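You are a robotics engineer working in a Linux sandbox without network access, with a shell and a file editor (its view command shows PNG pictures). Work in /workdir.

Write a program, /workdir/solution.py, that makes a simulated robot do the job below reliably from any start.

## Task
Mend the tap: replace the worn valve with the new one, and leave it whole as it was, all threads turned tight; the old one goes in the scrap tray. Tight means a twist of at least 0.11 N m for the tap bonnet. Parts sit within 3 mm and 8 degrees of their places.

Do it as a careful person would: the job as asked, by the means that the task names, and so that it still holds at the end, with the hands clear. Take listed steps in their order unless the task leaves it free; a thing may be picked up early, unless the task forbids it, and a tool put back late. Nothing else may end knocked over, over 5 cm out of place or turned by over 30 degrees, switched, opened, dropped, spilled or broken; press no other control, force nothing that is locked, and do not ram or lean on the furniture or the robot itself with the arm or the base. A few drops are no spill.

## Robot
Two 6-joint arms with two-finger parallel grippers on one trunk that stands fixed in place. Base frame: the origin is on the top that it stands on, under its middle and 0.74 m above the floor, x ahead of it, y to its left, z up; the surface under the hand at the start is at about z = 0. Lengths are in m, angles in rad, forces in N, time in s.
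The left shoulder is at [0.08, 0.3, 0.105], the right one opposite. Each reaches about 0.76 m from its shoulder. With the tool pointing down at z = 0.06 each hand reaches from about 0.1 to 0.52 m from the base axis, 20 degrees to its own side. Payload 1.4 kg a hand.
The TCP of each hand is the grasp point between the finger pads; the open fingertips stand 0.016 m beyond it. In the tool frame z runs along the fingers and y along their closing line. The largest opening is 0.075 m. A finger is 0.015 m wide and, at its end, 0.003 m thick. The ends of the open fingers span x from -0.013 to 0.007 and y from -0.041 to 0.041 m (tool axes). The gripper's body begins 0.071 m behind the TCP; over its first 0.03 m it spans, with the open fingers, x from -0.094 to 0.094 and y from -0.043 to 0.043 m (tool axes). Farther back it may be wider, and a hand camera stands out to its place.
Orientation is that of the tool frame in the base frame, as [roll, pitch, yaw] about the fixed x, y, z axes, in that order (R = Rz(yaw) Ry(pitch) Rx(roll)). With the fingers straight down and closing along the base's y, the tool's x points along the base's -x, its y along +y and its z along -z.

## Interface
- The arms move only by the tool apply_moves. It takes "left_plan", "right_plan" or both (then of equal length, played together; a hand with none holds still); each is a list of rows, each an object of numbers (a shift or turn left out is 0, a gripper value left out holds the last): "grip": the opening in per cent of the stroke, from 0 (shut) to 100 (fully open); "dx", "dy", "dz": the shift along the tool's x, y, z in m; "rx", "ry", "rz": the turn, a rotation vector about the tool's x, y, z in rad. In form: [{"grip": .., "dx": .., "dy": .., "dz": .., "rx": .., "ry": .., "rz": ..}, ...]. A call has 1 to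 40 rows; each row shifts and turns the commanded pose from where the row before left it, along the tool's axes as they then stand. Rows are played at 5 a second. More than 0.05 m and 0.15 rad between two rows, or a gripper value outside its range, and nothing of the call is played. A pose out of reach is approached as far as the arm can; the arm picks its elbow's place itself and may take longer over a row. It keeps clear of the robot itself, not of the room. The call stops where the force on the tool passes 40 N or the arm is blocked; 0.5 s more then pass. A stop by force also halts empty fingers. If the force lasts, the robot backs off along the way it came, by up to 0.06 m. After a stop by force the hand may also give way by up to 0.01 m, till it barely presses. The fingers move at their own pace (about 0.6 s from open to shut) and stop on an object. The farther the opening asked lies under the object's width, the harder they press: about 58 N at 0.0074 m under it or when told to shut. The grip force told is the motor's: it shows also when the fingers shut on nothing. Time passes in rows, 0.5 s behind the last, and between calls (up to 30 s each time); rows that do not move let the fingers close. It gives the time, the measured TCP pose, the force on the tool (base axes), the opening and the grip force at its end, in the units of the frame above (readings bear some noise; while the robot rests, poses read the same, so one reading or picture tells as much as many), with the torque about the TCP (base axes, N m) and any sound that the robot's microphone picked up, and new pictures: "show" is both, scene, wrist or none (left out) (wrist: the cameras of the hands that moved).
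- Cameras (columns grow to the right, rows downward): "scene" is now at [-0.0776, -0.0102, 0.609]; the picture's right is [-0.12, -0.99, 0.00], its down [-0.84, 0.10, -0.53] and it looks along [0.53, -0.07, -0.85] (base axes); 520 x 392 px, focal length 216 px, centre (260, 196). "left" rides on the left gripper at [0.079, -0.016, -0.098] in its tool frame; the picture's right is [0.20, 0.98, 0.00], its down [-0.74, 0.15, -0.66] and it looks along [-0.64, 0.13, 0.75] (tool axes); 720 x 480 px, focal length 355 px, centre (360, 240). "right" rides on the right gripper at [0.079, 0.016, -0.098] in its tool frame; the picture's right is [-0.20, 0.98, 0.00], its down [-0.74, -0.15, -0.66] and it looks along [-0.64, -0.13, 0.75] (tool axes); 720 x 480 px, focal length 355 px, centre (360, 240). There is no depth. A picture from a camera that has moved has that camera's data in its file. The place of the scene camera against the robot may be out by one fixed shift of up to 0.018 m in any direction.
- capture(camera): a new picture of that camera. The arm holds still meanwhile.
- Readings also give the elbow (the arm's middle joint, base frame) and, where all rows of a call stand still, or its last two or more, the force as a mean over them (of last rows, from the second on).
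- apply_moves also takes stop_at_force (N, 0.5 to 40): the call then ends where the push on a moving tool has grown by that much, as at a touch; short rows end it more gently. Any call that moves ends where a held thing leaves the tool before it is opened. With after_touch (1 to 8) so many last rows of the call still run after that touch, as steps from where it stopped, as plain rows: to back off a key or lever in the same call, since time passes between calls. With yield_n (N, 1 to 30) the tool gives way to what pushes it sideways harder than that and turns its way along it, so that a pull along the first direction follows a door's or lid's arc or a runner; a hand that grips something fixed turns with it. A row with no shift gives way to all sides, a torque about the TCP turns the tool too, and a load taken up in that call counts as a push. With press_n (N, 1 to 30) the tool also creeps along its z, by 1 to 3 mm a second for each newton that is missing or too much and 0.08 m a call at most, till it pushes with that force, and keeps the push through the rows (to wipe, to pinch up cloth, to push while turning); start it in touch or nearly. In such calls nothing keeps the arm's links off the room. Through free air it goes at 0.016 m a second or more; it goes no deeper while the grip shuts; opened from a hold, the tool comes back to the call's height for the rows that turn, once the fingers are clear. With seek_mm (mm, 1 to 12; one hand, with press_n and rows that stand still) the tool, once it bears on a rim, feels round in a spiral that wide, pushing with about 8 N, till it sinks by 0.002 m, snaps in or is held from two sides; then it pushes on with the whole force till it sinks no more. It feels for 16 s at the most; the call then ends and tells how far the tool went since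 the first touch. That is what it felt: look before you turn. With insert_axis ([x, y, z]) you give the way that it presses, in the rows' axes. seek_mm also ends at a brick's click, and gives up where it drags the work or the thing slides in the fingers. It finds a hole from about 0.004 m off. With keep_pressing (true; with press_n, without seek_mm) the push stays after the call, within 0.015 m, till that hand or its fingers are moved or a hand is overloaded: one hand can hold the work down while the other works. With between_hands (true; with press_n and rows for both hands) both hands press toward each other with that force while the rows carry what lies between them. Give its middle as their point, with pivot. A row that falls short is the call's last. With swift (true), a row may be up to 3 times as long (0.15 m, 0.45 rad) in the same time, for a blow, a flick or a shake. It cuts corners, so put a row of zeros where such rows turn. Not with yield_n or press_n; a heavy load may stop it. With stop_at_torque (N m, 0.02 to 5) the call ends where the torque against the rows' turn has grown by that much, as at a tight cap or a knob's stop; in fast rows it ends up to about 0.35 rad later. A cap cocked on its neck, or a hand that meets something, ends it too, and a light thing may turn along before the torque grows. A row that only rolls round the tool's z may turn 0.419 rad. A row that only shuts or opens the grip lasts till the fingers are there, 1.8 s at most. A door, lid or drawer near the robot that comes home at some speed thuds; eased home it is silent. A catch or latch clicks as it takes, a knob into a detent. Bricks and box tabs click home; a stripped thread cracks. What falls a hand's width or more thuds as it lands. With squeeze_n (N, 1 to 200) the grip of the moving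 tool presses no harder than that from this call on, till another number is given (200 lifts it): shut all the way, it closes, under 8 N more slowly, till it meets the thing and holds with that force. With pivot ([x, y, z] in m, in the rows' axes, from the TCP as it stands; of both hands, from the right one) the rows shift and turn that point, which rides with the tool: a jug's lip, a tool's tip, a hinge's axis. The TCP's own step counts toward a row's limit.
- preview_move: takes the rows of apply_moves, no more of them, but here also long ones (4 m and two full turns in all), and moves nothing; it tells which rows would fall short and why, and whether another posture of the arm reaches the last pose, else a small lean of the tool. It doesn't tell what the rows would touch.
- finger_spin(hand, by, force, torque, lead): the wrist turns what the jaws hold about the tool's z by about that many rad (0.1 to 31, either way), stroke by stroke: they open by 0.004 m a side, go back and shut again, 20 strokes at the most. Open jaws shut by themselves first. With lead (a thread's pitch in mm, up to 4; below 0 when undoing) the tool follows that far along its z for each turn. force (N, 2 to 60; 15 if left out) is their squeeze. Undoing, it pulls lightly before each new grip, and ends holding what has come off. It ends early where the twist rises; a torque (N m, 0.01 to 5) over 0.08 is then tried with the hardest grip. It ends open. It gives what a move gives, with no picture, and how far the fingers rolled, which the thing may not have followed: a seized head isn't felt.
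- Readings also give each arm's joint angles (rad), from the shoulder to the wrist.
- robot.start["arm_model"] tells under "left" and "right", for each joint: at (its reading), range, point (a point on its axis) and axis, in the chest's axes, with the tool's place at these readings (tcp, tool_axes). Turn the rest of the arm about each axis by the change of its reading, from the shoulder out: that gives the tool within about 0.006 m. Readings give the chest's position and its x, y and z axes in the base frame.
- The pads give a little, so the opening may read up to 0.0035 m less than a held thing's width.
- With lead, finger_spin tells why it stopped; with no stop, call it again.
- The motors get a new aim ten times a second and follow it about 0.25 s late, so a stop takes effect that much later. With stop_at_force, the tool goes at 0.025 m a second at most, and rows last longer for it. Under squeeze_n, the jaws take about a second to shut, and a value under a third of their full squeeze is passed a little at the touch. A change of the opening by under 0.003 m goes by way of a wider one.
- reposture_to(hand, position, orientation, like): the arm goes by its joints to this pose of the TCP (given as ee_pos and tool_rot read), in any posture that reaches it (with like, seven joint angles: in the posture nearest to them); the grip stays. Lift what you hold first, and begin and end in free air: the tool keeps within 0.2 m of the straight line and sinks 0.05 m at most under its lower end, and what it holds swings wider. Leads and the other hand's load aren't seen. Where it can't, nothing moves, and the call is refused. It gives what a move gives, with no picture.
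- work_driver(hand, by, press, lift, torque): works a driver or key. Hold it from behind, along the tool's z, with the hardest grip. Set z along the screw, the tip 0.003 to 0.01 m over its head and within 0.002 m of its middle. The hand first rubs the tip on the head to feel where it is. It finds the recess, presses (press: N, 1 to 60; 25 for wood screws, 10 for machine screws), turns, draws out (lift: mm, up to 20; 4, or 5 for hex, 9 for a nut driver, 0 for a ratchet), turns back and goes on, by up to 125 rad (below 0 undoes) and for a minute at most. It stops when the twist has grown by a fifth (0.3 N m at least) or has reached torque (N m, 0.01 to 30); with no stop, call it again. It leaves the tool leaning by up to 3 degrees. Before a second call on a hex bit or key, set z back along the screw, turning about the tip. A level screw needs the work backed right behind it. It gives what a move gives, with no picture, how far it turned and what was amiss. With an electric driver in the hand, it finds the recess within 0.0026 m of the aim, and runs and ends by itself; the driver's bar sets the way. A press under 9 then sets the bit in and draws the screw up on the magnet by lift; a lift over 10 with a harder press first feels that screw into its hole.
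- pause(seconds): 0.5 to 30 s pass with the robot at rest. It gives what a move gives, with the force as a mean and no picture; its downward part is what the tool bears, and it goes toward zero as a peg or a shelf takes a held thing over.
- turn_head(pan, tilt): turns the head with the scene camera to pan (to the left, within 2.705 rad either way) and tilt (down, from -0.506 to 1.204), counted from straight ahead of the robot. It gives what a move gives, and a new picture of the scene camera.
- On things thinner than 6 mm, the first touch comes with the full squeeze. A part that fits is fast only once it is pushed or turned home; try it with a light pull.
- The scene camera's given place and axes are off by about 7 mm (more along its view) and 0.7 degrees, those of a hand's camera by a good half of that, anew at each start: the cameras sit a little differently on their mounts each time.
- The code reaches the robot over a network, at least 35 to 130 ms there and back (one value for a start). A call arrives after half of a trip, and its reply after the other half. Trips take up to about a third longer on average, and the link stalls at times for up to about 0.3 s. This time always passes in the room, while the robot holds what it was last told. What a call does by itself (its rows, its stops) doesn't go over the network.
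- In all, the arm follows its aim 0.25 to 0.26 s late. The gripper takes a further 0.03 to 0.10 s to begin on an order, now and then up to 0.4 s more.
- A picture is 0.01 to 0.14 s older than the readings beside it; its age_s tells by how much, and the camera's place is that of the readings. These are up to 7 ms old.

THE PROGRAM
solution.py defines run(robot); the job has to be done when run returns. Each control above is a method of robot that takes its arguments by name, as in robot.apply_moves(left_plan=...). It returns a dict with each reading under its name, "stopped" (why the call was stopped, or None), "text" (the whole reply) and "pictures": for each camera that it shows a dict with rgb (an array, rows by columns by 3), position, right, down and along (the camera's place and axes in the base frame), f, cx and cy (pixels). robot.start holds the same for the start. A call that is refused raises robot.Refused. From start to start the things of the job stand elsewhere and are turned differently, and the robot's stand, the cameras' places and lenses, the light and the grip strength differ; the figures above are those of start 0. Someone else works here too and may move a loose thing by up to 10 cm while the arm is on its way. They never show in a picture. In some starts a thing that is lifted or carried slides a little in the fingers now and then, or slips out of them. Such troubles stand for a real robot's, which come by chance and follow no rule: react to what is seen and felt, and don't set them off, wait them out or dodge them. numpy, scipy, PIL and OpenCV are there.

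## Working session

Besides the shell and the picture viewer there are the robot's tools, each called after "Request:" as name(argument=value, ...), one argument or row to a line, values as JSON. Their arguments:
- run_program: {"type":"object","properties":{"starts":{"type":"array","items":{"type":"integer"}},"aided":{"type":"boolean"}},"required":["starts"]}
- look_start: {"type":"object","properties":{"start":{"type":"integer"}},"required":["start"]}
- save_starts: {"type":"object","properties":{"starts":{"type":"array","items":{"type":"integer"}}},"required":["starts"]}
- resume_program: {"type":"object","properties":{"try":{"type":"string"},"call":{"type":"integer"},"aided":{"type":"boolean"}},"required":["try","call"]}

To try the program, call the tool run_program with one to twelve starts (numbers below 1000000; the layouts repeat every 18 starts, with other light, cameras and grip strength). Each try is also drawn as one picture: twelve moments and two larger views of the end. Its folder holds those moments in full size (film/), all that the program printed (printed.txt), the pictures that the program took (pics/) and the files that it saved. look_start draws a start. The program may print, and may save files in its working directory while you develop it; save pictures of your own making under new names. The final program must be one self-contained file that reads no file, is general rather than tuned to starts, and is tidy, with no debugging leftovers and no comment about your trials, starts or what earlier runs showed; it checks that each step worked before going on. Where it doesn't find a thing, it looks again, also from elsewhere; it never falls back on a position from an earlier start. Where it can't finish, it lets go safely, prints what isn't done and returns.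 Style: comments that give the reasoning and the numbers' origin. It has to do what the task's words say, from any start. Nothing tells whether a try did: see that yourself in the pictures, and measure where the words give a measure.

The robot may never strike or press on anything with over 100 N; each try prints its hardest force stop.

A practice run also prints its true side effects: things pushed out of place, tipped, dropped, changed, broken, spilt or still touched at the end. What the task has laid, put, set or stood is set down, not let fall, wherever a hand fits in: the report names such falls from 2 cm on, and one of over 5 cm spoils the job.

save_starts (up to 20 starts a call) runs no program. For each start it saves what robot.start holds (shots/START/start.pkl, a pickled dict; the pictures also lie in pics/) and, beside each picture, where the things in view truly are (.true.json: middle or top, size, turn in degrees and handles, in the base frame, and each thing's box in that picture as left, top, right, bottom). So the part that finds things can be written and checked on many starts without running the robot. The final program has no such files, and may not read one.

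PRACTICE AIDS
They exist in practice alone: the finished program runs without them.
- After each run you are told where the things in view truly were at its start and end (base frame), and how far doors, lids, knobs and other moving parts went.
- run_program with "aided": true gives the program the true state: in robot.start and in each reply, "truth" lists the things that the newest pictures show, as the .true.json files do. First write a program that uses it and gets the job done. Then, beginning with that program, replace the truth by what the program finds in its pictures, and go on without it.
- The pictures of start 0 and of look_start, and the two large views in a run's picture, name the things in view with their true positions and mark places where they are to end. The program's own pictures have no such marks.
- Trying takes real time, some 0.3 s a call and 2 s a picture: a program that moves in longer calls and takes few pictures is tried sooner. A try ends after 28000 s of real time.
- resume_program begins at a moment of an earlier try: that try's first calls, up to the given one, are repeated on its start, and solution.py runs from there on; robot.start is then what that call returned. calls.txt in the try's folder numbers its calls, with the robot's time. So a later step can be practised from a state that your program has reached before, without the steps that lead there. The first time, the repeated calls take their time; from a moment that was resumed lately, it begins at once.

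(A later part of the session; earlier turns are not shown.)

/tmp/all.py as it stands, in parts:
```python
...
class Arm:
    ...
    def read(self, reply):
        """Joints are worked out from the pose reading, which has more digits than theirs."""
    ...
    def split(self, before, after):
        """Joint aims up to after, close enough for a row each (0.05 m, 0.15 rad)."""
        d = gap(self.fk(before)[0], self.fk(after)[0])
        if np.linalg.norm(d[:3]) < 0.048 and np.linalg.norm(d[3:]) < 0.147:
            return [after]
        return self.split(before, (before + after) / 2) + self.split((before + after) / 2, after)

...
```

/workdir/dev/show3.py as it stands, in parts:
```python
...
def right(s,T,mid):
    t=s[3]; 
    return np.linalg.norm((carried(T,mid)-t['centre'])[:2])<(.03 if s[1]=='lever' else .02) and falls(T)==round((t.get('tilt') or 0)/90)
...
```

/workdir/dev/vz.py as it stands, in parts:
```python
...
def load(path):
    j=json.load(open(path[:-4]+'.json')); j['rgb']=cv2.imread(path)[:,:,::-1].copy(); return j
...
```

Request:
run_program(
  starts=[50004,50005,50006,50007,50008,50009,50010,50011,50012,50013,50014,50015],
)

```text
start 50004: the program ran to its end; ended at 471 s after 317 calls; force stops 0; side effects: none; picture: runs/038_start50004/film.png
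truly, at the start (base frame, m): new valve middle [0.359, -0.201, 0.024], turned 90.0 degrees; tap bonnet middle [0.246, -0.16, 0.104], turned -90.0 degrees; tap lever middle [0.233, -0.16, 0.12], turned -90.0 degrees; tap scrap top [0.143, -0.151, 0.004], turned -145.0 degrees; pulley frame middle [0.376, 0.36, 0.038], turned -90.0 degrees; cover plate middle [0.486, 0.36, 0.015], turned -90.0 degrees; cable guard middle [0.436, 0.16, 0.02], turned -90.0 degrees; rubber bumper middle [0.261, 0.325, 0.009], turned -90.0 degrees; star knob middle [0.261, 0.255, 0.009], turned -90.0 degrees; pulley wheel middle [0.346, 0.16, 0.01], turned -90.0 degrees; long spacer middle [0.261, 0.395, 0.02], turned -90.0 degrees; short spacer middle [0.256, 0.185, 0.005], turned -90.0 degrees; brass bush middle [0.256, 0.12, 0.014], turned -90.0 degrees; tap leaflet middle [0.543, -0.091, 0.133], turned -86.0 degrees; pulley leaflet middle [0.665, 0.36, 0.133], turned -90.0 degrees; yellow mailer left lid wing middle [0.364, -0.533, 0.002], turned to 0.0 degrees (shut 90.0, open 0.0)
truly, at the end (base frame, m): tap bonnet middle [0.246, -0.16, 0.104], turned 53.0 degrees; tap lever middle [0.233, -0.16, 0.12], turned -90.0 degrees; worn valve middle [0.148, -0.154, 0.028], turned -73.0 degrees; tap scrap top [0.143, -0.151, 0.004], turned -145.0 degrees; pulley frame middle [0.376, 0.36, 0.038], turned -90.0 degrees; cover plate middle [0.486, 0.36, 0.015], turned -90.0 degrees; cable guard middle [0.436, 0.16, 0.02], turned -90.0 degrees; rubber bumper middle [0.261, 0.325, 0.009], turned -90.0 degrees; star knob middle [0.261, 0.255, 0.009], turned -90.0 degrees; pulley wheel middle [0.346, 0.16, 0.01], turned -90.0 degrees; long spacer middle [0.261, 0.395, 0.02], turned -90.0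 degrees; short spacer middle [0.256, 0.185, 0.005], turned -90.0 degrees; scrap tray middle [0.143, -0.151, 0.013], turned -145.0 degrees; brass bush middle [0.256, 0.12, 0.014], turned -90.0 degrees; pulley leaflet middle [0.665, 0.36, 0.133], turned -90.0 degrees; pulley wheel middle [0.346, 0.56, 0.01], turned -90.0 degrees
truly, parts that move: yellow mailer left lid wing turns from 90 (shut) to 0 (open) degrees: 0 at the start, 0 to 0 on the way, 0 at the end; yellow mailer left inner wall turns from 90 (shut) to 0 (open) degrees: 0 at the start, 0 to 0 on the way, 0 at the end; yellow mailer left wall top turns from 90 (shut) to 0 (open) degrees: 0 at the start, 0 to 0 on the way, 0 at the end
The tap is mended.

start 50005: the program ran to its end; ended at 488 s after 334 calls; force stops 0; side effects: none; picture: runs/038_start50005/film.png
truly, at the start (base frame, m): new valve middle [0.223, 0.001, 0.024], turned -145.0 degrees; tap bonnet middle [0.246, -0.21, 0.104], turned -90.0 degrees; tap lever middle [0.233, -0.21, 0.12], turned -90.0 degrees; tap scrap top [0.235, -0.337, 0.004], turned 98.0 degrees; pulley frame middle [0.376, 0.31, 0.038], turned -90.0 degrees; cover plate middle [0.486, 0.31, 0.015], turned -90.0 degrees; long spacer middle [0.261, 0.345, 0.02], turned -90.0 degrees; rubber bumper middle [0.261, 0.275, 0.009], turned -90.0 degrees; star knob middle [0.261, 0.205, 0.009], turned -90.0 degrees; scrap tray middle [0.235, -0.337, 0.013], turned 98.0 degrees; cable guard middle [0.436, 0.11, 0.02], turned -90.0 degrees; pulley wheel middle [0.346, 0.11, 0.01], turned -90.0 degrees; tap leaflet middle [0.581, -0.163, 0.133], turned -92.0 degrees; short spacer middle [0.256, 0.135, 0.005], turned -90.0 degrees; pulley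 wheel middle [0.346, 0.51, 0.01], turned -90.0 degrees; pulley leaflet middle [0.665, 0.31, 0.133], turned -90.0 degrees
truly, at the end (base frame, m): tap bonnet middle [0.246, -0.21, 0.104], turned 69.0 degrees; tap lever middle [0.233, -0.21, 0.12], turned -90.0 degrees; worn valve middle [0.237, -0.338, 0.028], turned -123.0 degrees; tap scrap top [0.235, -0.337, 0.004], turned 98.0 degrees; pulley frame middle [0.376, 0.31, 0.038], turned -90.0 degrees; cover plate middle [0.486, 0.31, 0.015], turned -90.0 degrees; long spacer middle [0.261, 0.345, 0.02], turned -90.0 degrees; rubber bumper middle [0.261, 0.275, 0.009], turned -90.0 degrees; star knob middle [0.261, 0.205, 0.009], turned -90.0 degrees; cable guard middle [0.436, 0.11, 0.02], turned -90.0 degrees; pulley wheel middle [0.346, 0.11, 0.01], turned -90.0 degrees; short spacer middle [0.256, 0.135, 0.005], turned -90.0 degrees; pulley wheel middle [0.346, 0.51, 0.01], turned -90.0 degrees; scrap tray middle [0.235, -0.337, 0.013], turned 98.0 degrees; pulley leaflet middle [0.665, 0.31, 0.133], turned -90.0 degrees; brass bush middle [0.256, 0.07, 0.014], turned -90.0 degrees
truly, parts that move: yellow mailer left inner wall turns from 90 (shut) to 0 (open) degrees: 0 at the start, 0 to 0 on the way, 0 at the end; yellow mailer left wall top turns from 90 (shut) to 0 (open) degrees: 0 at the start, 0 to 0 on the way, 0 at the end; yellow mailer left outer wall turns from 90 (shut) to 0 (open) degrees: -0 at the start, -0 to -0 on the way, -0 at the end
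The tap is mended.

start 50006: the program ran to its end; ended at 513 s after 337 calls; force stops 0; side effects: none; picture: runs/038_start50006/film.png
truly, at the start (base frame, m): new valve middle [0.163, -0.059, 0.024], turned -69.0 degrees; tap bonnet middle [0.146, -0.16, 0.104], turned -90.0 degrees; tap lever middle [0.133, -0.16, 0.12], turned -90.0 degrees; tap scrap top [0.235, -0.293, 0.004], turned -76.0 degrees; cover plate middle [0.386, 0.36, 0.015], turned -90.0 degrees; pulley frame middle [0.276, 0.36, 0.038], turned -90.0 degrees; pulley leaflet middle [0.565, 0.36, 0.133], turned -90.0 degrees; cable guard middle [0.336, 0.16, 0.02], turned -90.0 degrees; scrap tray middle [0.235, -0.293, 0.013], turned -76.0 degrees; tap leaflet middle [0.497, -0.109, 0.133], turned -80.0 degrees; pulley wheel middle [0.246, 0.16, 0.01], turned -90.0 degrees; rubber bumper middle [0.161, 0.325, 0.009], turned -90.0 degrees; star knob middle [0.161, 0.255, 0.009], turned -90.0 degrees; short spacer middle [0.156, 0.185, 0.005], turned -90.0 degrees; yellow mailer left lid wing middle [0.264, -0.533, 0.002], turned to 0.0 degrees (shut 90.0, open 0.0); brass bush middle [0.156, 0.12, 0.014], turned -90.0 degrees
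truly, at the end (base frame, m): tap bonnet middle [0.146, -0.16, 0.104], turned 69.0 degrees; tap lever middle [0.133, -0.16, 0.12], turned -90.0 degrees; worn valve middle [0.237, -0.304, 0.028], turned -140.0 degrees; tap scrap top [0.235, -0.293, 0.004], turned -76.0 degrees; cover plate middle [0.386, 0.36, 0.015], turned -90.0 degrees; pulley frame middle [0.276, 0.36, 0.038], turned -90.0 degrees; pulley leaflet middle [0.565, 0.36, 0.133], turned -90.0 degrees; cable guard middle [0.336, 0.16, 0.02], turned -90.0 degrees; pulley wheel middle [0.246, 0.16, 0.01], turned -90.0 degrees; rubber bumper middle [0.161, 0.325, 0.009], turned -90.0 degrees; star knob middle [0.161, 0.255, 0.009], turned -90.0 degrees; scrap tray middle [0.235, -0.293, 0.013], turned -76.0 degrees; long spacer middle [0.161, 0.395, 0.02], turned -90.0 degrees; short spacer middle [0.156, 0.185, 0.005], turned -90.0 degrees; brass bush middle [0.156, 0.12, 0.014], turned -90.0 degrees; pulley wheel middle [0.246, 0.56, 0.01], turned -90.0 degrees
truly, parts that move: yellow mailer left lid wing turns from 90 (shut) to 0 (open) degrees: 0 at the start, 0 to 0 on the way, 0 at the end; yellow mailer left inner wall turns from 90 (shut) to 0 (open) degrees: 0 at the start, 0 to 0 on the way, 0 at the end; yellow mailer left back ear turns from 90 (shut) to 0 (open) degrees: 0 at the start, 0 to 0 on the way, 0 at the end; yellow mailer left wall top turns from 90 (shut) to 0 (open) degrees: 0 at the start, 0 to 0 on the way, 0 at the end; yellow mailer left outer wall turns from 90 (shut) to 0 (open) degrees: -0 at the start, -0 to -0 on the way, -0 at the end
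Trying again, since the spring was not where it had been.
The tap is mended.

start 50007: the program ran to its end; ended at 502 s after 331 calls; force stops 0; side effects: none; picture: runs/038_start50007/film.png
truly, at the start (base frame, m): new valve middle [0.171, -0.144, 0.024], turned -166.0 degrees; tap bonnet middle [0.246, -0.16, 0.104], turned -90.0 degrees; tap lever middle [0.233, -0.16, 0.12], turned -90.0 degrees; tap scrap top [0.213, 0.002, 0.004], turned -61.0 degrees; pulley frame middle [0.376, 0.36, 0.038], turned -90.0 degrees; cover plate middle [0.486, 0.36, 0.015], turned -90.0 degrees; cable guard middle [0.436, 0.16, 0.02], turned -90.0 degrees; rubber bumper middle [0.261, 0.325, 0.009], turned -90.0 degrees; star knob middle [0.261, 0.255, 0.009], turned -90.0 degrees; pulley wheel middle [0.346, 0.16, 0.01], turned -90.0 degrees; tap leaflet middle [0.509, -0.141, 0.133], turned -75.0 degrees; long spacer middle [0.261, 0.395, 0.02], turned -90.0 degrees; short spacer middle [0.256, 0.185, 0.005], turned -90.0 degrees; brass bush middle [0.256, 0.12, 0.014], turned -90.0 degrees; yellow mailer left lid wing middle [0.364, -0.533, 0.002], turned to 0.0 degrees (shut 90.0, open 0.0); pulley leaflet middle [0.665, 0.36, 0.133], turned -90.0 degrees
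truly, at the end (base frame, m): tap bonnet middle [0.246, -0.16, 0.104], turned 65.0 degrees; tap lever middle [0.233, -0.16, 0.12], turned -90.0 degrees; worn valve middle [0.214, 0.002, 0.028], turned -56.0 degrees; tap scrap top [0.213, 0.002, 0.004], turned -61.0 degrees; pulley frame middle [0.376, 0.36, 0.038], turned -90.0 degrees; cover plate middle [0.486, 0.36, 0.015], turned -90.0 degrees; cable guard middle [0.436, 0.16, 0.02], turned -90.0 degrees; rubber bumper middle [0.261, 0.325, 0.009], turned -90.0 degrees; star knob middle [0.261, 0.255, 0.009], turned -90.0 degrees; pulley wheel middle [0.346, 0.16, 0.01], turned -90.0 degrees; long spacer middle [0.261, 0.395, 0.02], turned -90.0 degrees; short spacer middle [0.256, 0.185, 0.005], turned -90.0 degrees; brass bush middle [0.256, 0.12, 0.014], turned -90.0 degrees; scrap tray middle [0.213, 0.002, 0.013], turned -61.0 degrees; pulley leaflet middle [0.665, 0.36, 0.133], turned -90.0 degrees; tap leaflet middle [0.509, -0.141, 0.133], turned -75.0 degrees
truly, parts that move: yellow mailer left lid wing turns from 90 (shut) to 0 (open) degrees: 0 at the start, 0 to 0 on the way, 0 at the end; yellow mailer left inner wall turns from 90 (shut) to 0 (open) degrees: 0 at the start, 0 to 0 on the way, 0 at the end; yellow mailer left wall top turns from 90 (shut) to 0 (open) degrees: 0 at the start, 0 to 0 on the way, 0 at the end
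Trying again, since the spring was not where it had been.
The tap is mended.

start 50008: the program ran to its end; ended at 523 s after 356 calls; force stops 0; side effects: none; picture: runs/038_start50008/film.png
truly, at the start (base frame, m): new valve middle [0.329, 0.025, 0.024], turned 118.0 degrees; tap bonnet middle [0.196, -0.16, 0.104], turned -90.0 degrees; tap lever middle [0.183, -0.16, 0.12], turned -90.0 degrees; tap scrap top [0.297, -0.262, 0.004], turned 146.0 degrees; cover plate middle [0.436, 0.36, 0.015], turned -90.0 degrees; pulley frame middle [0.326, 0.36, 0.038], turned -90.0 degrees; scrap tray middle [0.297, -0.262, 0.013], turned 146.0 degrees; cable guard middle [0.386, 0.16, 0.02], turned -90.0 degrees; pulley wheel middle [0.296, 0.16, 0.01], turned -90.0 degrees; rubber bumper middle [0.211, 0.325, 0.009], turned -90.0 degrees; star knob middle [0.211, 0.255, 0.009], turned -90.0 degrees; pulley leaflet middle [0.615, 0.36, 0.133], turned -90.0 degrees; long spacer middle [0.211, 0.395, 0.02], turned -90.0 degrees; tap leaflet middle [0.557, -0.125, 0.133], turned -110.0 degrees; short spacer middle [0.206, 0.185, 0.005], turned -90.0 degrees; brass bush middle [0.206, 0.12, 0.014], turned -90.0 degrees
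truly, at the end (base frame, m): tap bonnet middle [0.196, -0.16, 0.104], turned 52.0 degrees; tap lever middle [0.183, -0.16, 0.12], turned -90.0 degrees; worn valve middle [0.298, -0.263, 0.028], turned -123.0 degrees; tap scrap top [0.297, -0.262, 0.004], turned 146.0 degrees; cover plate middle [0.436, 0.36, 0.015], turned -90.0 degrees; pulley frame middle [0.326, 0.36, 0.038], turned -90.0 degrees; cable guard middle [0.386, 0.16, 0.02], turned -90.0 degrees; pulley wheel middle [0.296, 0.16, 0.01], turned -90.0 degrees; rubber bumper middle [0.211, 0.325, 0.009], turned -90.0 degrees; star knob middle [0.211, 0.255, 0.009], turned -90.0 degrees; pulley leaflet middle [0.615, 0.36, 0.133], turned -90.0 degrees; long spacer middle [0.211, 0.395, 0.02], turned -90.0 degrees; short spacer middle [0.206, 0.185, 0.005], turned -90.0 degrees; scrap tray middle [0.297, -0.262, 0.013], turned 146.0 degrees; brass bush middle [0.206, 0.12, 0.014], turned -90.0 degrees; pulley wheel middle [0.296, 0.56, 0.01], turned -90.0 degrees
truly, parts that move: yellow mailer left back ear turns from 90 (shut) to 0 (open) degrees: 0 at the start, 0 to 0 on the way, 0 at the end; yellow mailer left inner wall turns from 90 (shut) to 0 (open) degrees: 0 at the start, 0 to 0 on the way, 0 at the end; yellow mailer left wall top turns from 90 (shut) to 0 (open) degrees: 0 at the start, 0 to 0 on the way, 0 at the end
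Trying again, since the bonnet was not where it had been.
The tap is mended.

start 50009: the program ran to its end; ended at 498 s after 318 calls; force stops 0; side effects: none; picture: runs/038_start50009/film.png
truly, at the start (base frame, m): new valve middle [0.203, -0.254, 0.024], turned -31.0 degrees; tap bonnet middle [0.246, -0.16, 0.104], turned -90.0 degrees; tap lever middle [0.233, -0.16, 0.12], turned -90.0 degrees; tap scrap top [0.181, -0.073, 0.004], turned -125.0 degrees; pulley frame middle [0.376, 0.36, 0.038], turned -90.0 degrees; tap leaflet middle [0.498, -0.117, 0.133], turned -96.0 degrees; cover plate middle [0.486, 0.36, 0.015], turned -90.0 degrees; cable guard middle [0.436, 0.16, 0.02], turned -90.0 degrees; rubber bumper middle [0.261, 0.325, 0.009], turned -90.0 degrees; star knob middle [0.261, 0.255, 0.009], turned -90.0 degrees; pulley wheel middle [0.346, 0.16, 0.01], turned -90.0 degrees; long spacer middle [0.261, 0.395, 0.02], turned -90.0 degrees; short spacer middle [0.256, 0.185, 0.005], turned -90.0 degrees; brass bush middle [0.256, 0.12, 0.014], turned -90.0 degrees; pulley leaflet middle [0.665, 0.36, 0.133], turned -90.0 degrees; scrap tray middle [0.181, -0.073, 0.013], turned -125.0 degrees
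truly, at the end (base frame, m): tap bonnet middle [0.246, -0.16, 0.104], turned 60.0 degrees; tap lever middle [0.233, -0.16, 0.12], turned -90.0 degrees; worn valve middle [0.181, -0.074, 0.028], turned -73.0 degrees; tap scrap top [0.181, -0.073, 0.004], turned -125.0 degrees; pulley frame middle [0.376, 0.36, 0.038], turned -90.0 degrees; cover plate middle [0.486, 0.36, 0.015], turned -90.0 degrees; cable guard middle [0.436, 0.16, 0.02], turned -90.0 degrees; rubber bumper middle [0.261, 0.325, 0.009], turned -90.0 degrees; star knob middle [0.261, 0.255, 0.009], turned -90.0 degrees; pulley wheel middle [0.346, 0.16, 0.01], turned -90.0 degrees; long spacer middle [0.261, 0.395, 0.02], turned -90.0 degrees; short spacer middle [0.256, 0.185, 0.005], turned -90.0 degrees; scrap tray middle [0.181, -0.073, 0.013], turned -125.0 degrees; brass bush middle [0.256, 0.12, 0.014], turned -90.0 degrees; pulley leaflet middle [0.665, 0.36, 0.133], turned -90.0 degrees; tap leaflet middle [0.498, -0.117, 0.133], turned -96.0 degrees
truly, parts that move: yellow mailer left inner wall turns from 90 (shut) to 0 (open) degrees: 0 at the start, 0 to 0 on the way, 0 at the end; yellow mailer left wall top turns from 90 (shut) to 0 (open) degrees: 0 at the start, 0 to 0 on the way, 0 at the end
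The tap is mended.

start 50010: the program ran to its end; ended at 498 s after 325 calls; force stops 0; side effects: none; picture: runs/038_start50010/film.png
truly, at the start (base frame, m): new valve middle [0.192, -0.167, 0.024], turned 100.0 degrees; tap bonnet middle [0.246, -0.16, 0.104], turned -90.0 degrees; tap lever middle [0.233, -0.16, 0.12], turned -90.0 degrees; tap scrap top [0.15, -0.053, 0.004], turned 109.0 degrees; pulley frame middle [0.376, 0.36, 0.038], turned -90.0 degrees; cover plate middle [0.486, 0.36, 0.015], turned -90.0 degrees; cable guard middle [0.436, 0.16, 0.02], turned -90.0 degrees; rubber bumper middle [0.261, 0.325, 0.009], turned -90.0 degrees; star knob middle [0.261, 0.255, 0.009], turned -90.0 degrees; pulley wheel middle [0.346, 0.16, 0.01], turned -90.0 degrees; long spacer middle [0.261, 0.395, 0.02], turned -90.0 degrees; short spacer middle [0.256, 0.185, 0.005], turned -90.0 degrees; tap leaflet middle [0.557, -0.118, 0.133], turned -85.0 degrees; brass bush middle [0.256, 0.12, 0.014], turned -90.0 degrees; yellow mailer left lid wing middle [0.364, -0.533, 0.002], turned to 0.0 degrees (shut 90.0, open 0.0); pulley leaflet middle [0.665, 0.36, 0.133], turned -90.0 degrees
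truly, at the end (base frame, m): tap bonnet middle [0.246, -0.16, 0.104], turned 53.0 degrees; tap lever middle [0.233, -0.16, 0.12], turned -90.0 degrees; worn valve middle [0.155, -0.056, 0.028], turned -55.0 degrees; tap scrap top [0.15, -0.053, 0.004], turned 109.0 degrees; pulley frame middle [0.376, 0.36, 0.038], turned -90.0 degrees; cover plate middle [0.486, 0.36, 0.015], turned -90.0 degrees; cable guard middle [0.436, 0.16, 0.02], turned -90.0 degrees; rubber bumper middle [0.261, 0.325, 0.009], turned -90.0 degrees; star knob middle [0.261, 0.255, 0.009], turned -90.0 degrees; pulley wheel middle [0.346, 0.16, 0.01], turned -90.0 degrees; long spacer middle [0.261, 0.395, 0.02], turned -90.0 degrees; short spacer middle [0.256, 0.185, 0.005], turned -90.0 degrees; brass bush middle [0.256, 0.12, 0.014], turned -90.0 degrees; scrap tray middle [0.15, -0.053, 0.013], turned 109.0 degrees; pulley leaflet middle [0.665, 0.36, 0.133], turned -90.0 degrees; pulley wheel middle [0.346, 0.56, 0.01], turned -90.0 degrees
truly, parts that move: yellow mailer left lid wing turns from 90 (shut) to 0 (open) degrees: 0 at the start, 0 to 0 on the way, 0 at the end; yellow mailer left inner wall turns from 90 (shut) to 0 (open) degrees: 0 at the start, 0 to 0 on the way, 0 at the end; yellow mailer left wall top turns from 90 (shut) to 0 (open) degrees: 0 at the start, 0 to 0 on the way, 0 at the end
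The tap is mended.

start 50011: the program ran to its end; ended at 491 s after 336 calls; force stops 0; side effects: none; picture: runs/038_start50011/film.png
truly, at the start (base frame, m): new valve middle [0.139, -0.251, 0.024], turned -161.0 degrees; tap bonnet middle [0.246, -0.16, 0.104], turned -90.0 degrees; tap lever middle [0.233, -0.16, 0.12], turned -90.0 degrees; tap scrap top [0.23, 0.004, 0.004], turned 74.0 degrees; pulley frame middle [0.376, 0.36, 0.038], turned -90.0 degrees; cover plate middle [0.486, 0.36, 0.015], turned -90.0 degrees; cable guard middle [0.436, 0.16, 0.02], turned -90.0 degrees; rubber bumper middle [0.261, 0.325, 0.009], turned -90.0 degrees; star knob middle [0.261, 0.255, 0.009], turned -90.0 degrees; pulley wheel middle [0.346, 0.16, 0.01], turned -90.0 degrees; long spacer middle [0.261, 0.395, 0.02], turned -90.0 degrees; short spacer middle [0.256, 0.185, 0.005], turned -90.0 degrees; brass bush middle [0.256, 0.12, 0.014], turned -90.0 degrees; tap leaflet middle [0.578, -0.114, 0.133], turned -107.0 degrees; yellow mailer left lid wing middle [0.364, -0.533, 0.002], turned to 0.0 degrees (shut 90.0, open 0.0); pulley leaflet middle [0.665, 0.36, 0.133], turned -90.0 degrees
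truly, at the end (base frame, m): tap bonnet middle [0.246, -0.16, 0.104], turned 54.0 degrees; tap lever middle [0.233, -0.16, 0.12], turned -90.0 degrees; worn valve middle [0.231, 0.01, 0.028], turned -73.0 degrees; tap scrap top [0.23, 0.004, 0.004], turned 74.0 degrees; pulley frame middle [0.376, 0.36, 0.038], turned -90.0 degrees; cover plate middle [0.486, 0.36, 0.015], turned -90.0 degrees; cable guard middle [0.436, 0.16, 0.02], turned -90.0 degrees; rubber bumper middle [0.261, 0.325, 0.009], turned -90.0 degrees; star knob middle [0.261, 0.255, 0.009], turned -90.0 degrees; pulley wheel middle [0.346, 0.16, 0.01], turned -90.0 degrees; long spacer middle [0.261, 0.395, 0.02], turned -90.0 degrees; short spacer middle [0.256, 0.185, 0.005], turned -90.0 degrees; brass bush middle [0.256, 0.12, 0.014], turned -90.0 degrees; scrap tray middle [0.23, 0.004, 0.013], turned 74.0 degrees; pulley leaflet middle [0.665, 0.36, 0.133], turned -90.0 degrees; pulley wheel middle [0.346, 0.56, 0.01], turned -90.0 degrees
truly, parts that move: yellow mailer left lid wing turns from 90 (shut) to 0 (open) degrees: 0 at the start, 0 to 0 on the way, 0 at the end; yellow mailer left inner wall turns from 90 (shut) to 0 (open) degrees: 0 at the start, 0 to 0 on the way, 0 at the end; yellow mailer left wall top turns from 90 (shut) to 0 (open) degrees: 0 at the start, 0 to 0 on the way, 0 at the end; yellow mailer left outer wall turns from 90 (shut) to 0 (open) degrees: -0 at the start, -0 to -0 on the way, -0 at the end
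The tap is mended.

start 50012: the program ran to its end; ended at 499 s after 343 calls; force stops 0; side effects: none; picture: runs/038_start50012/film.png
truly, at the start (base frame, m): new valve middle [0.172, -0.218, 0.024], turned -14.0 degrees; tap bonnet middle [0.246, -0.16, 0.104], turned -90.0 degrees; tap lever middle [0.233, -0.16, 0.12], turned -90.0 degrees; tap scrap top [0.255, 0.01, 0.004], turned -20.0 degrees; pulley frame middle [0.376, 0.36, 0.038], turned -90.0 degrees; tap leaflet middle [0.489, -0.136, 0.133], turned -92.0 degrees; cover plate middle [0.486, 0.36, 0.015], turned -90.0 degrees; cable guard middle [0.436, 0.16, 0.02], turned -90.0 degrees; rubber bumper middle [0.261, 0.325, 0.009], turned -90.0 degrees; star knob middle [0.261, 0.255, 0.009], turned -90.0 degrees; pulley wheel middle [0.346, 0.16, 0.01], turned -90.0 degrees; long spacer middle [0.261, 0.395, 0.02], turned -90.0 degrees; short spacer middle [0.256, 0.185, 0.005], turned -90.0 degrees; brass bush middle [0.256, 0.12, 0.014], turned -90.0 degrees; pulley leaflet middle [0.665, 0.36, 0.133], turned -90.0 degrees; scrap tray middle [0.255, 0.01, 0.013], turned -20.0 degrees
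truly, at the end (base frame, m): tap bonnet middle [0.246, -0.16, 0.104], turned 66.0 degrees; tap lever middle [0.233, -0.16, 0.12], turned -90.0 degrees; worn valve middle [0.257, 0.009, 0.028], turned -75.0 degrees; tap scrap top [0.255, 0.01, 0.004], turned -20.0 degrees; pulley frame middle [0.376, 0.36, 0.038], turned -90.0 degrees; cover plate middle [0.486, 0.36, 0.015], turned -90.0 degrees; cable guard middle [0.436, 0.16, 0.02], turned -90.0 degrees; rubber bumper middle [0.261, 0.325, 0.009], turned -90.0 degrees; star knob middle [0.261, 0.255, 0.009], turned -90.0 degrees; pulley wheel middle [0.346, 0.16, 0.01], turned -90.0 degrees; long spacer middle [0.261, 0.395, 0.02], turned -90.0 degrees; short spacer middle [0.256, 0.185, 0.005], turned -90.0 degrees; brass bush middle [0.256, 0.12, 0.014], turned -90.0 degrees; pulley leaflet middle [0.665, 0.36, 0.133], turned -90.0 degrees; scrap tray middle [0.255, 0.01, 0.013], turned -20.0 degrees; tap leaflet middle [0.489, -0.136, 0.133], turned -92.0 degrees
truly, parts that move: yellow mailer left inner wall turns from 90 (shut) to 0 (open) degrees: 0 at the start, 0 to 0 on the way, 0 at the end; yellow mailer left wall top turns from 90 (shut) to 0 (open) degrees: 0 at the start, 0 to 0 on the way, 0 at the end
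The tap is mended.

start 50013: the program ran to its end; ended at 503 s after 332 calls; force stops 0; side effects: none; picture: runs/038_start50013/film.png
truly, at the start (base frame, m): new valve middle [0.176, -0.127, 0.024], turned -11.0 degrees; tap bonnet middle [0.246, -0.16, 0.104], turned -90.0 degrees; tap lever middle [0.233, -0.16, 0.12], turned -90.0 degrees; tap scrap top [0.276, -0.302, 0.004], turned 131.0 degrees; pulley frame middle [0.376, 0.36, 0.038], turned -90.0 degrees; cover plate middle [0.486, 0.36, 0.015], turned -90.0 degrees; cable guard middle [0.436, 0.16, 0.02], turned -90.0 degrees; scrap tray middle [0.276, -0.302, 0.013], turned 131.0 degrees; rubber bumper middle [0.261, 0.325, 0.009], turned -90.0 degrees; star knob middle [0.261, 0.255, 0.009], turned -90.0 degrees; pulley wheel middle [0.346, 0.16, 0.01], turned -90.0 degrees; long spacer middle [0.261, 0.395, 0.02], turned -90.0 degrees; short spacer middle [0.256, 0.185, 0.005], turned -90.0 degrees; brass bush middle [0.256, 0.12, 0.014], turned -90.0 degrees; tap leaflet middle [0.596, -0.121, 0.133], turned -70.0 degrees; pulley leaflet middle [0.665, 0.36, 0.133], turned -90.0 degrees
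truly, at the end (base frame, m): tap bonnet middle [0.246, -0.16, 0.104], turned 62.0 degrees; tap lever middle [0.233, -0.16, 0.12], turned -90.0 degrees; worn valve middle [0.277, -0.302, 0.028], turned -125.0 degrees; tap scrap top [0.276, -0.302, 0.004], turned 131.0 degrees; pulley frame middle [0.376, 0.36, 0.038], turned -90.0 degrees; cover plate middle [0.486, 0.36, 0.015], turned -90.0 degrees; cable guard middle [0.436, 0.16, 0.02], turned -90.0 degrees; rubber bumper middle [0.261, 0.325, 0.009], turned -90.0 degrees; star knob middle [0.261, 0.255, 0.009], turned -90.0 degrees; pulley wheel middle [0.346, 0.16, 0.01], turned -90.0 degrees; long spacer middle [0.261, 0.395, 0.02], turned -90.0 degrees; short spacer middle [0.256, 0.185, 0.005], turned -90.0 degrees; brass bush middle [0.256, 0.12, 0.014], turned -90.0 degrees; scrap tray middle [0.276, -0.302, 0.013], turned 131.0 degrees; pulley leaflet middle [0.665, 0.36, 0.133], turned -90.0 degrees; pulley wheel middle [0.346, 0.56, 0.01], turned -90.0 degrees
truly, parts that move: yellow mailer left inner wall turns from 90 (shut) to 0 (open) degrees: 0 at the start, 0 to 0 on the way, 0 at the end; yellow mailer left wall top turns from 90 (shut) to 0 (open) degrees: 0 at the start, 0 to 0 on the way, 0 at the end
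The tap is mended.

start 50014: the program ran to its end; ended at 488 s after 335 calls; force stops 0; side effects: none; picture: runs/038_start50014/film.png
truly, at the start (base frame, m): new valve middle [0.108, -0.102, 0.024], turned 140.0 degrees; tap bonnet middle [0.196, -0.16, 0.104], turned -90.0 degrees; tap lever middle [0.183, -0.16, 0.12], turned -90.0 degrees; tap scrap top [0.247, -0.292, 0.004], turned -65.0 degrees; cover plate middle [0.436, 0.36, 0.015], turned -90.0 degrees; scrap tray middle [0.247, -0.292, 0.013], turned -65.0 degrees; pulley frame middle [0.326, 0.36, 0.038], turned -90.0 degrees; cable guard middle [0.386, 0.16, 0.02], turned -90.0 degrees; pulley wheel middle [0.296, 0.16, 0.01], turned -90.0 degrees; rubber bumper middle [0.211, 0.325, 0.009], turned -90.0 degrees; star knob middle [0.211, 0.255, 0.009], turned -90.0 degrees; pulley leaflet middle [0.615, 0.36, 0.133], turned -90.0 degrees; tap leaflet middle [0.471, -0.13, 0.133], turned -101.0 degrees; short spacer middle [0.206, 0.185, 0.005], turned -90.0 degrees; yellow mailer left inner wall middle [0.141, -0.453, 0.002], turned to 0.0 degrees (shut 90.0, open 0.0); yellow mailer left lid wing middle [0.314, -0.533, 0.002], turned to 0.0 degrees (shut 90.0, open 0.0)
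truly, at the end (base frame, m): tap bonnet middle [0.196, -0.16, 0.104], turned 63.0 degrees; tap lever middle [0.183, -0.16, 0.12], turned -90.0 degrees; worn valve middle [0.25, -0.294, 0.028], turned -141.0 degrees; tap scrap top [0.247, -0.292, 0.004], turned -65.0 degrees; cover plate middle [0.436, 0.36, 0.015], turned -90.0 degrees; pulley frame middle [0.326, 0.36, 0.038], turned -90.0 degrees; cable guard middle [0.386, 0.16, 0.02], turned -90.0 degrees; pulley wheel middle [0.296, 0.16, 0.01], turned -90.0 degrees; rubber bumper middle [0.211, 0.325, 0.009], turned -90.0 degrees; star knob middle [0.211, 0.255, 0.009], turned -90.0 degrees; pulley leaflet middle [0.615, 0.36, 0.133], turned -90.0 degrees; long spacer middle [0.211, 0.395, 0.02], turned -90.0 degrees; short spacer middle [0.206, 0.185, 0.005], turned -90.0 degrees; scrap tray middle [0.247, -0.292, 0.013], turned -65.0 degrees; brass bush middle [0.206, 0.12, 0.014], turned -90.0 degrees; pulley wheel middle [0.296, 0.56, 0.01], turned -90.0 degrees
truly, parts that move: yellow mailer left inner wall turns from 90 (shut) to 0 (open) degrees: 0 at the start, 0 to 0 on the way, 0 at the end; yellow mailer left lid wing turns from 90 (shut) to 0 (open) degrees: 0 at the start, 0 to 0 on the way, 0 at the end; yellow mailer left wall top turns from 90 (shut) to 0 (open) degrees: 0 at the start, 0 to 0 on the way, 0 at the end; yellow mailer left back ear turns from 90 (shut) to 0 (open) degrees: 0 at the start, 0 to 0 on the way, 0 at the end
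The tap is mended.

start 50015: the program ran to its end; ended at 507 s after 332 calls; force stops 0; side effects: none; picture: runs/038_start50015/film.png
truly, at the start (base frame, m): new valve middle [0.158, -0.116, 0.024], turned -93.0 degrees; tap bonnet middle [0.196, -0.21, 0.104], turned -90.0 degrees; tap lever middle [0.183, -0.21, 0.12], turned -90.0 degrees; tap scrap top [0.226, -0.356, 0.004], turned 85.0 degrees; cover plate middle [0.436, 0.31, 0.015], turned -90.0 degrees; pulley frame middle [0.326, 0.31, 0.038], turned -90.0 degrees; scrap tray middle [0.226, -0.356, 0.013], turned 85.0 degrees; tap leaflet middle [0.444, -0.166, 0.133], turned -85.0 degrees; cable guard middle [0.386, 0.11, 0.02], turned -90.0 degrees; pulley leaflet middle [0.615, 0.31, 0.133], turned -90.0 degrees; long spacer middle [0.211, 0.345, 0.02], turned -90.0 degrees; rubber bumper middle [0.211, 0.275, 0.009], turned -90.0 degrees; star knob middle [0.211, 0.205, 0.009], turned -90.0 degrees; pulley wheel middle [0.296, 0.11, 0.01], turned -90.0 degrees; short spacer middle [0.206, 0.135, 0.005], turned -90.0 degrees; yellow mailer left inner wall middle [0.141, -0.503, 0.002], turned to 0.0 degrees (shut 90.0, open 0.0)
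truly, at the end (base frame, m): tap bonnet middle [0.196, -0.21, 0.104], turned 76.0 degrees; tap lever middle [0.183, -0.21, 0.12], turned -90.0 degrees; worn valve middle [0.226, -0.358, 0.028], turned -141.0 degrees; tap scrap top [0.225, -0.356, 0.004], turned 85.0 degrees; cover plate middle [0.436, 0.31, 0.015], turned -90.0 degrees; pulley frame middle [0.326, 0.31, 0.038], turned -90.0 degrees; cable guard middle [0.386, 0.11, 0.02], turned -90.0 degrees; pulley leaflet middle [0.615, 0.31, 0.133], turned -90.0 degrees; long spacer middle [0.211, 0.345, 0.02], turned -90.0 degrees; rubber bumper middle [0.211, 0.275, 0.009], turned -90.0 degrees; star knob middle [0.211, 0.205, 0.009], turned -90.0 degrees; pulley wheel middle [0.296, 0.11, 0.01], turned -90.0 degrees; scrap tray middle [0.225, -0.356, 0.013], turned 85.0 degrees; pulley wheel middle [0.296, 0.51, 0.01], turned -90.0 degrees; short spacer middle [0.206, 0.135, 0.005], turned -90.0 degrees; tap leaflet middle [0.444, -0.166, 0.133], turned -85.0 degrees
truly, parts that move: yellow mailer left inner wall turns from 90 (shut) to 0 (open) degrees: 0 at the start, 0 to 0 on the way, 0 at the end; yellow mailer left wall top turns from 90 (shut) to 0 (open) degrees: 0 at the start, 0 to 0 on the way, 0 at the end; yellow mailer left back ear turns from 90 (shut) to 0 (open) degrees: 0 at the start, 0 to 0 on the way, 0 at the end; yellow mailer left outer wall turns from 90 (shut) to 0 (open) degrees: -0 at the start, -0 to -0 on the way, -0 at the end
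Trying again, since the spring was not where it had been.
The tap is mended.
```

View /workdir/runs/038_start50011/film.png

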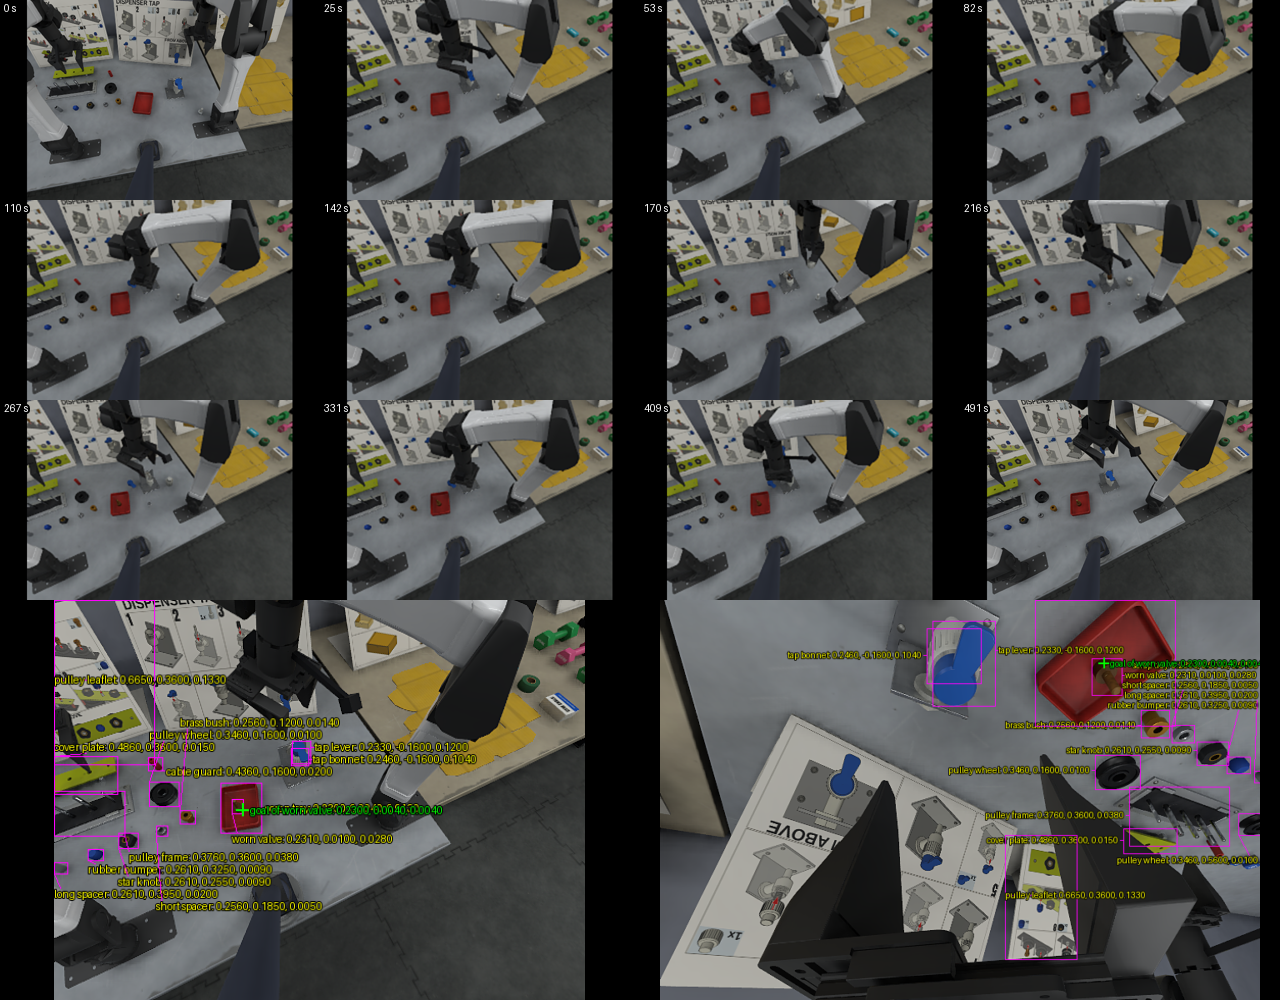

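```bash
cd /workdir && ls runs/038_start50011 runs/038_start50011/film; ls runs/038_start50011/pics | wc -l; tail -25 runs/038_start50011/calls.txt | cut -c1-200; for d in runs/038_*; do echo $d $(grep -c . $d/printed.txt) $(grep -ci -E "crack|thud" $d/calls.txt); done
```

```text
runs/038_start50011:
calls.txt
film
film.png
pics
printed.txt
solution.py

runs/038_start50011/film:
00_0s.png
01_25s.png
02_53s.png
03_82s.png
04_110s.png
05_142s.png
06_170s.png
07_216s.png
08_267s.png
09_331s.png
10_409s.png
11_491s.png
118
312 463.6 s capture
313 464.6 s apply_moves
314 465.4 s apply_moves
315 466.3 s apply_moves
316 467.1 s apply_moves
317 467.9 s apply_moves
318 468.7 s apply_moves
319 470.4 s apply_moves
320 471.6 s apply_moves
321 471.7 s capture
322 474.9 s apply_moves
323 475.0 s capture
324 476.4 s apply_moves
325 476.5 s capture
326 477.6 s apply_moves
327 478.5 s apply_moves
328 479.7 s apply_moves
329 481.3 s apply_moves
330 483.1 s apply_moves
331 484.9 s apply_moves
332 485.7 s apply_moves
333 486.9 s apply_moves
334 488.9 s apply_moves
335 489.0 s capture
336 490.9 s apply_moves
runs/038_start50004 1 0
runs/038_start50005 1 0
runs/038_start50006 2 0
runs/038_start50007 2 0
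runs/038_start50008 2 0
runs/038_start50009 1 0
runs/038_start50010 1 0
runs/038_start50011 1 0
runs/038_start50012 1 0
runs/038_start50013 1 0
runs/038_start50014 1 0
runs/038_start50015 2 0
```

```bash
cd /workdir && python3 - <<'E'
import glob,json,numpy as np,cv2,re,os
rows=[]
for d in sorted(glob.glob('runs/038_start*')):
    ps=sorted(glob.glob(d+'/pics/*right.png'))
    print(d,len(ps),end='; ')
d='runs/038_start50011'
ps=sorted(glob.glob(d+'/pics/*right.png'))
print([os.path.basename(p)[:3] for p in ps])
print(open(ps[-1].replace('.png','.json')).read()[:600])
ims=[cv2.resize(cv2.imread(p)[60:420,140:620],(240,180)) for p in ps[-36:]]
for im,p in zip(ims,ps[-36:]): cv2.putText(im,os.path.basename(p)[:3],(3,14),0,0.5,(0,255,255),1)
cv2.imwrite('pics/m038.png',np.vstack([np.hstack(ims[i:i+6]) for i in range(0,36,6)]))
E
```

```text
runs/038_start50004 56; runs/038_start50005 56; runs/038_start50006 60; runs/038_start50007 60; runs/038_start50008 63; runs/038_start50009 56; runs/038_start50010 57; runs/038_start50011 56; runs/038_start50012 56; runs/038_start50013 56; runs/038_start50014 57; runs/038_start50015 61; ['000', '002', '004', '007', '010', '012', '015', '017', '021', '027', '030', '033', '041', '045', '102', '106', '108', '116', '119', '125', '128', '130', '138', '141', '147', '150', '152', '160', '175', '177', '179', '182', '184', '186', '198', '203', '205', '207', '212', '214', '217', '236', '240', '242', '244', '248', '250', '252', '343', '348', '350', '352', '361', '363', '365', '376']
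{"position": [0.1754, -0.1953, 0.2601], "right": [-0.4404, 0.8977, -0.017], "down": [0.681, 0.3463, 0.6452], "along": [0.585, 0.2726, -0.7639], "f": 355.1, "cx": 360.0, "cy": 240.0, "age_s": 0.026}
```

View /workdir/pics/m038.png

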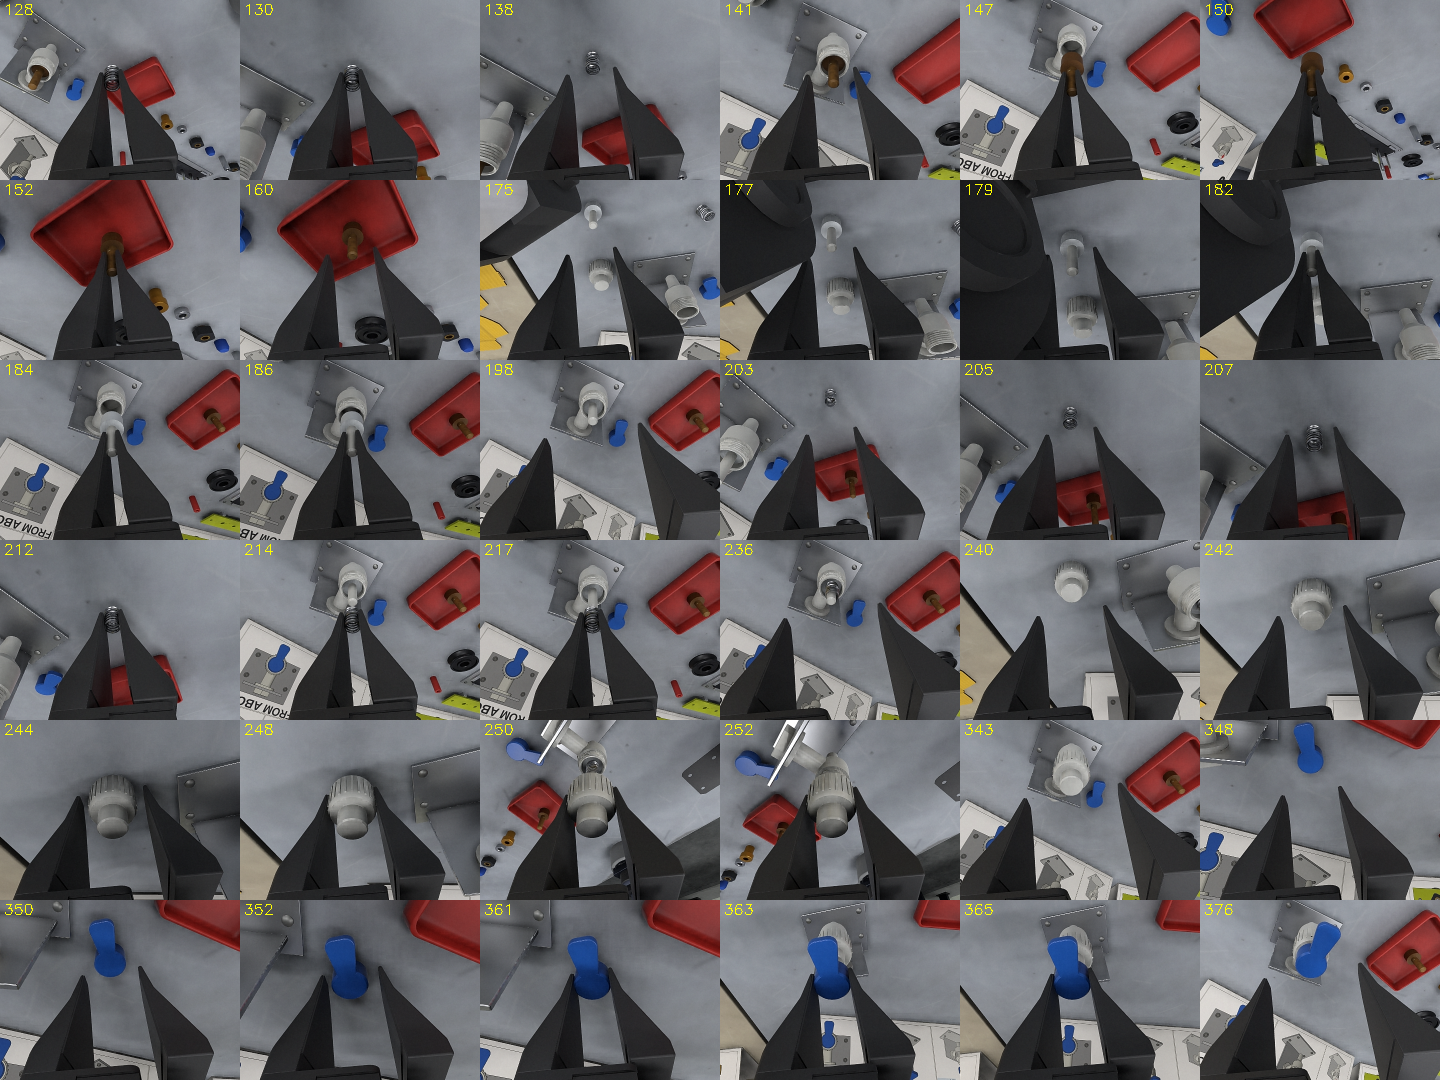

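```bash
cd /workdir && cat > dev/stages.py <<'E'
import glob,json,sys,numpy as np,cv2,os
rows=[]
for d in sorted(glob.glob('runs/%s_start*'%sys.argv[1])):
    ps=sorted(glob.glob(d+'/pics/*right.png'),key=lambda p:int(os.path.basename(p).split('_')[0]))
    J=[json.load(open(p.replace('.png','.json'))) for p in ps]
    f=J[-1]
    sel=[]
    for p,j in zip(ps,J):
        if np.linalg.norm(np.subtract(j['position'],f['position']))<0.008 and np.dot(j['right'],f['right'])>0.99:
            im=cv2.imread(p)
            if im[330:400,340:420].mean()>70 or p==ps[-1]:  # fingers open
                sel.append((p,im))
    ims=[]
    for p,im in sel[-4:]:
        c=cv2.resize(im[70:230,290:450],(170,170)); cv2.putText(c,d[-5:]+' '+os.path.basename(p)[:3],(3,12),0,0.4,(0,255,255),1); ims.append(c)
    while len(ims)<4: ims.insert(0,np.zeros((170,170,3),np.uint8))
    rows.append(np.hstack(ims))
if len(rows)%2: rows.append(rows[0]*0)
cv2.imwrite('pics/stages.png',np.vstack([np.hstack(rows[i:i+2]) for i in range(0,len(rows),2)]))
E
python3 dev/stages.py 038
```

```text
(no output)
```

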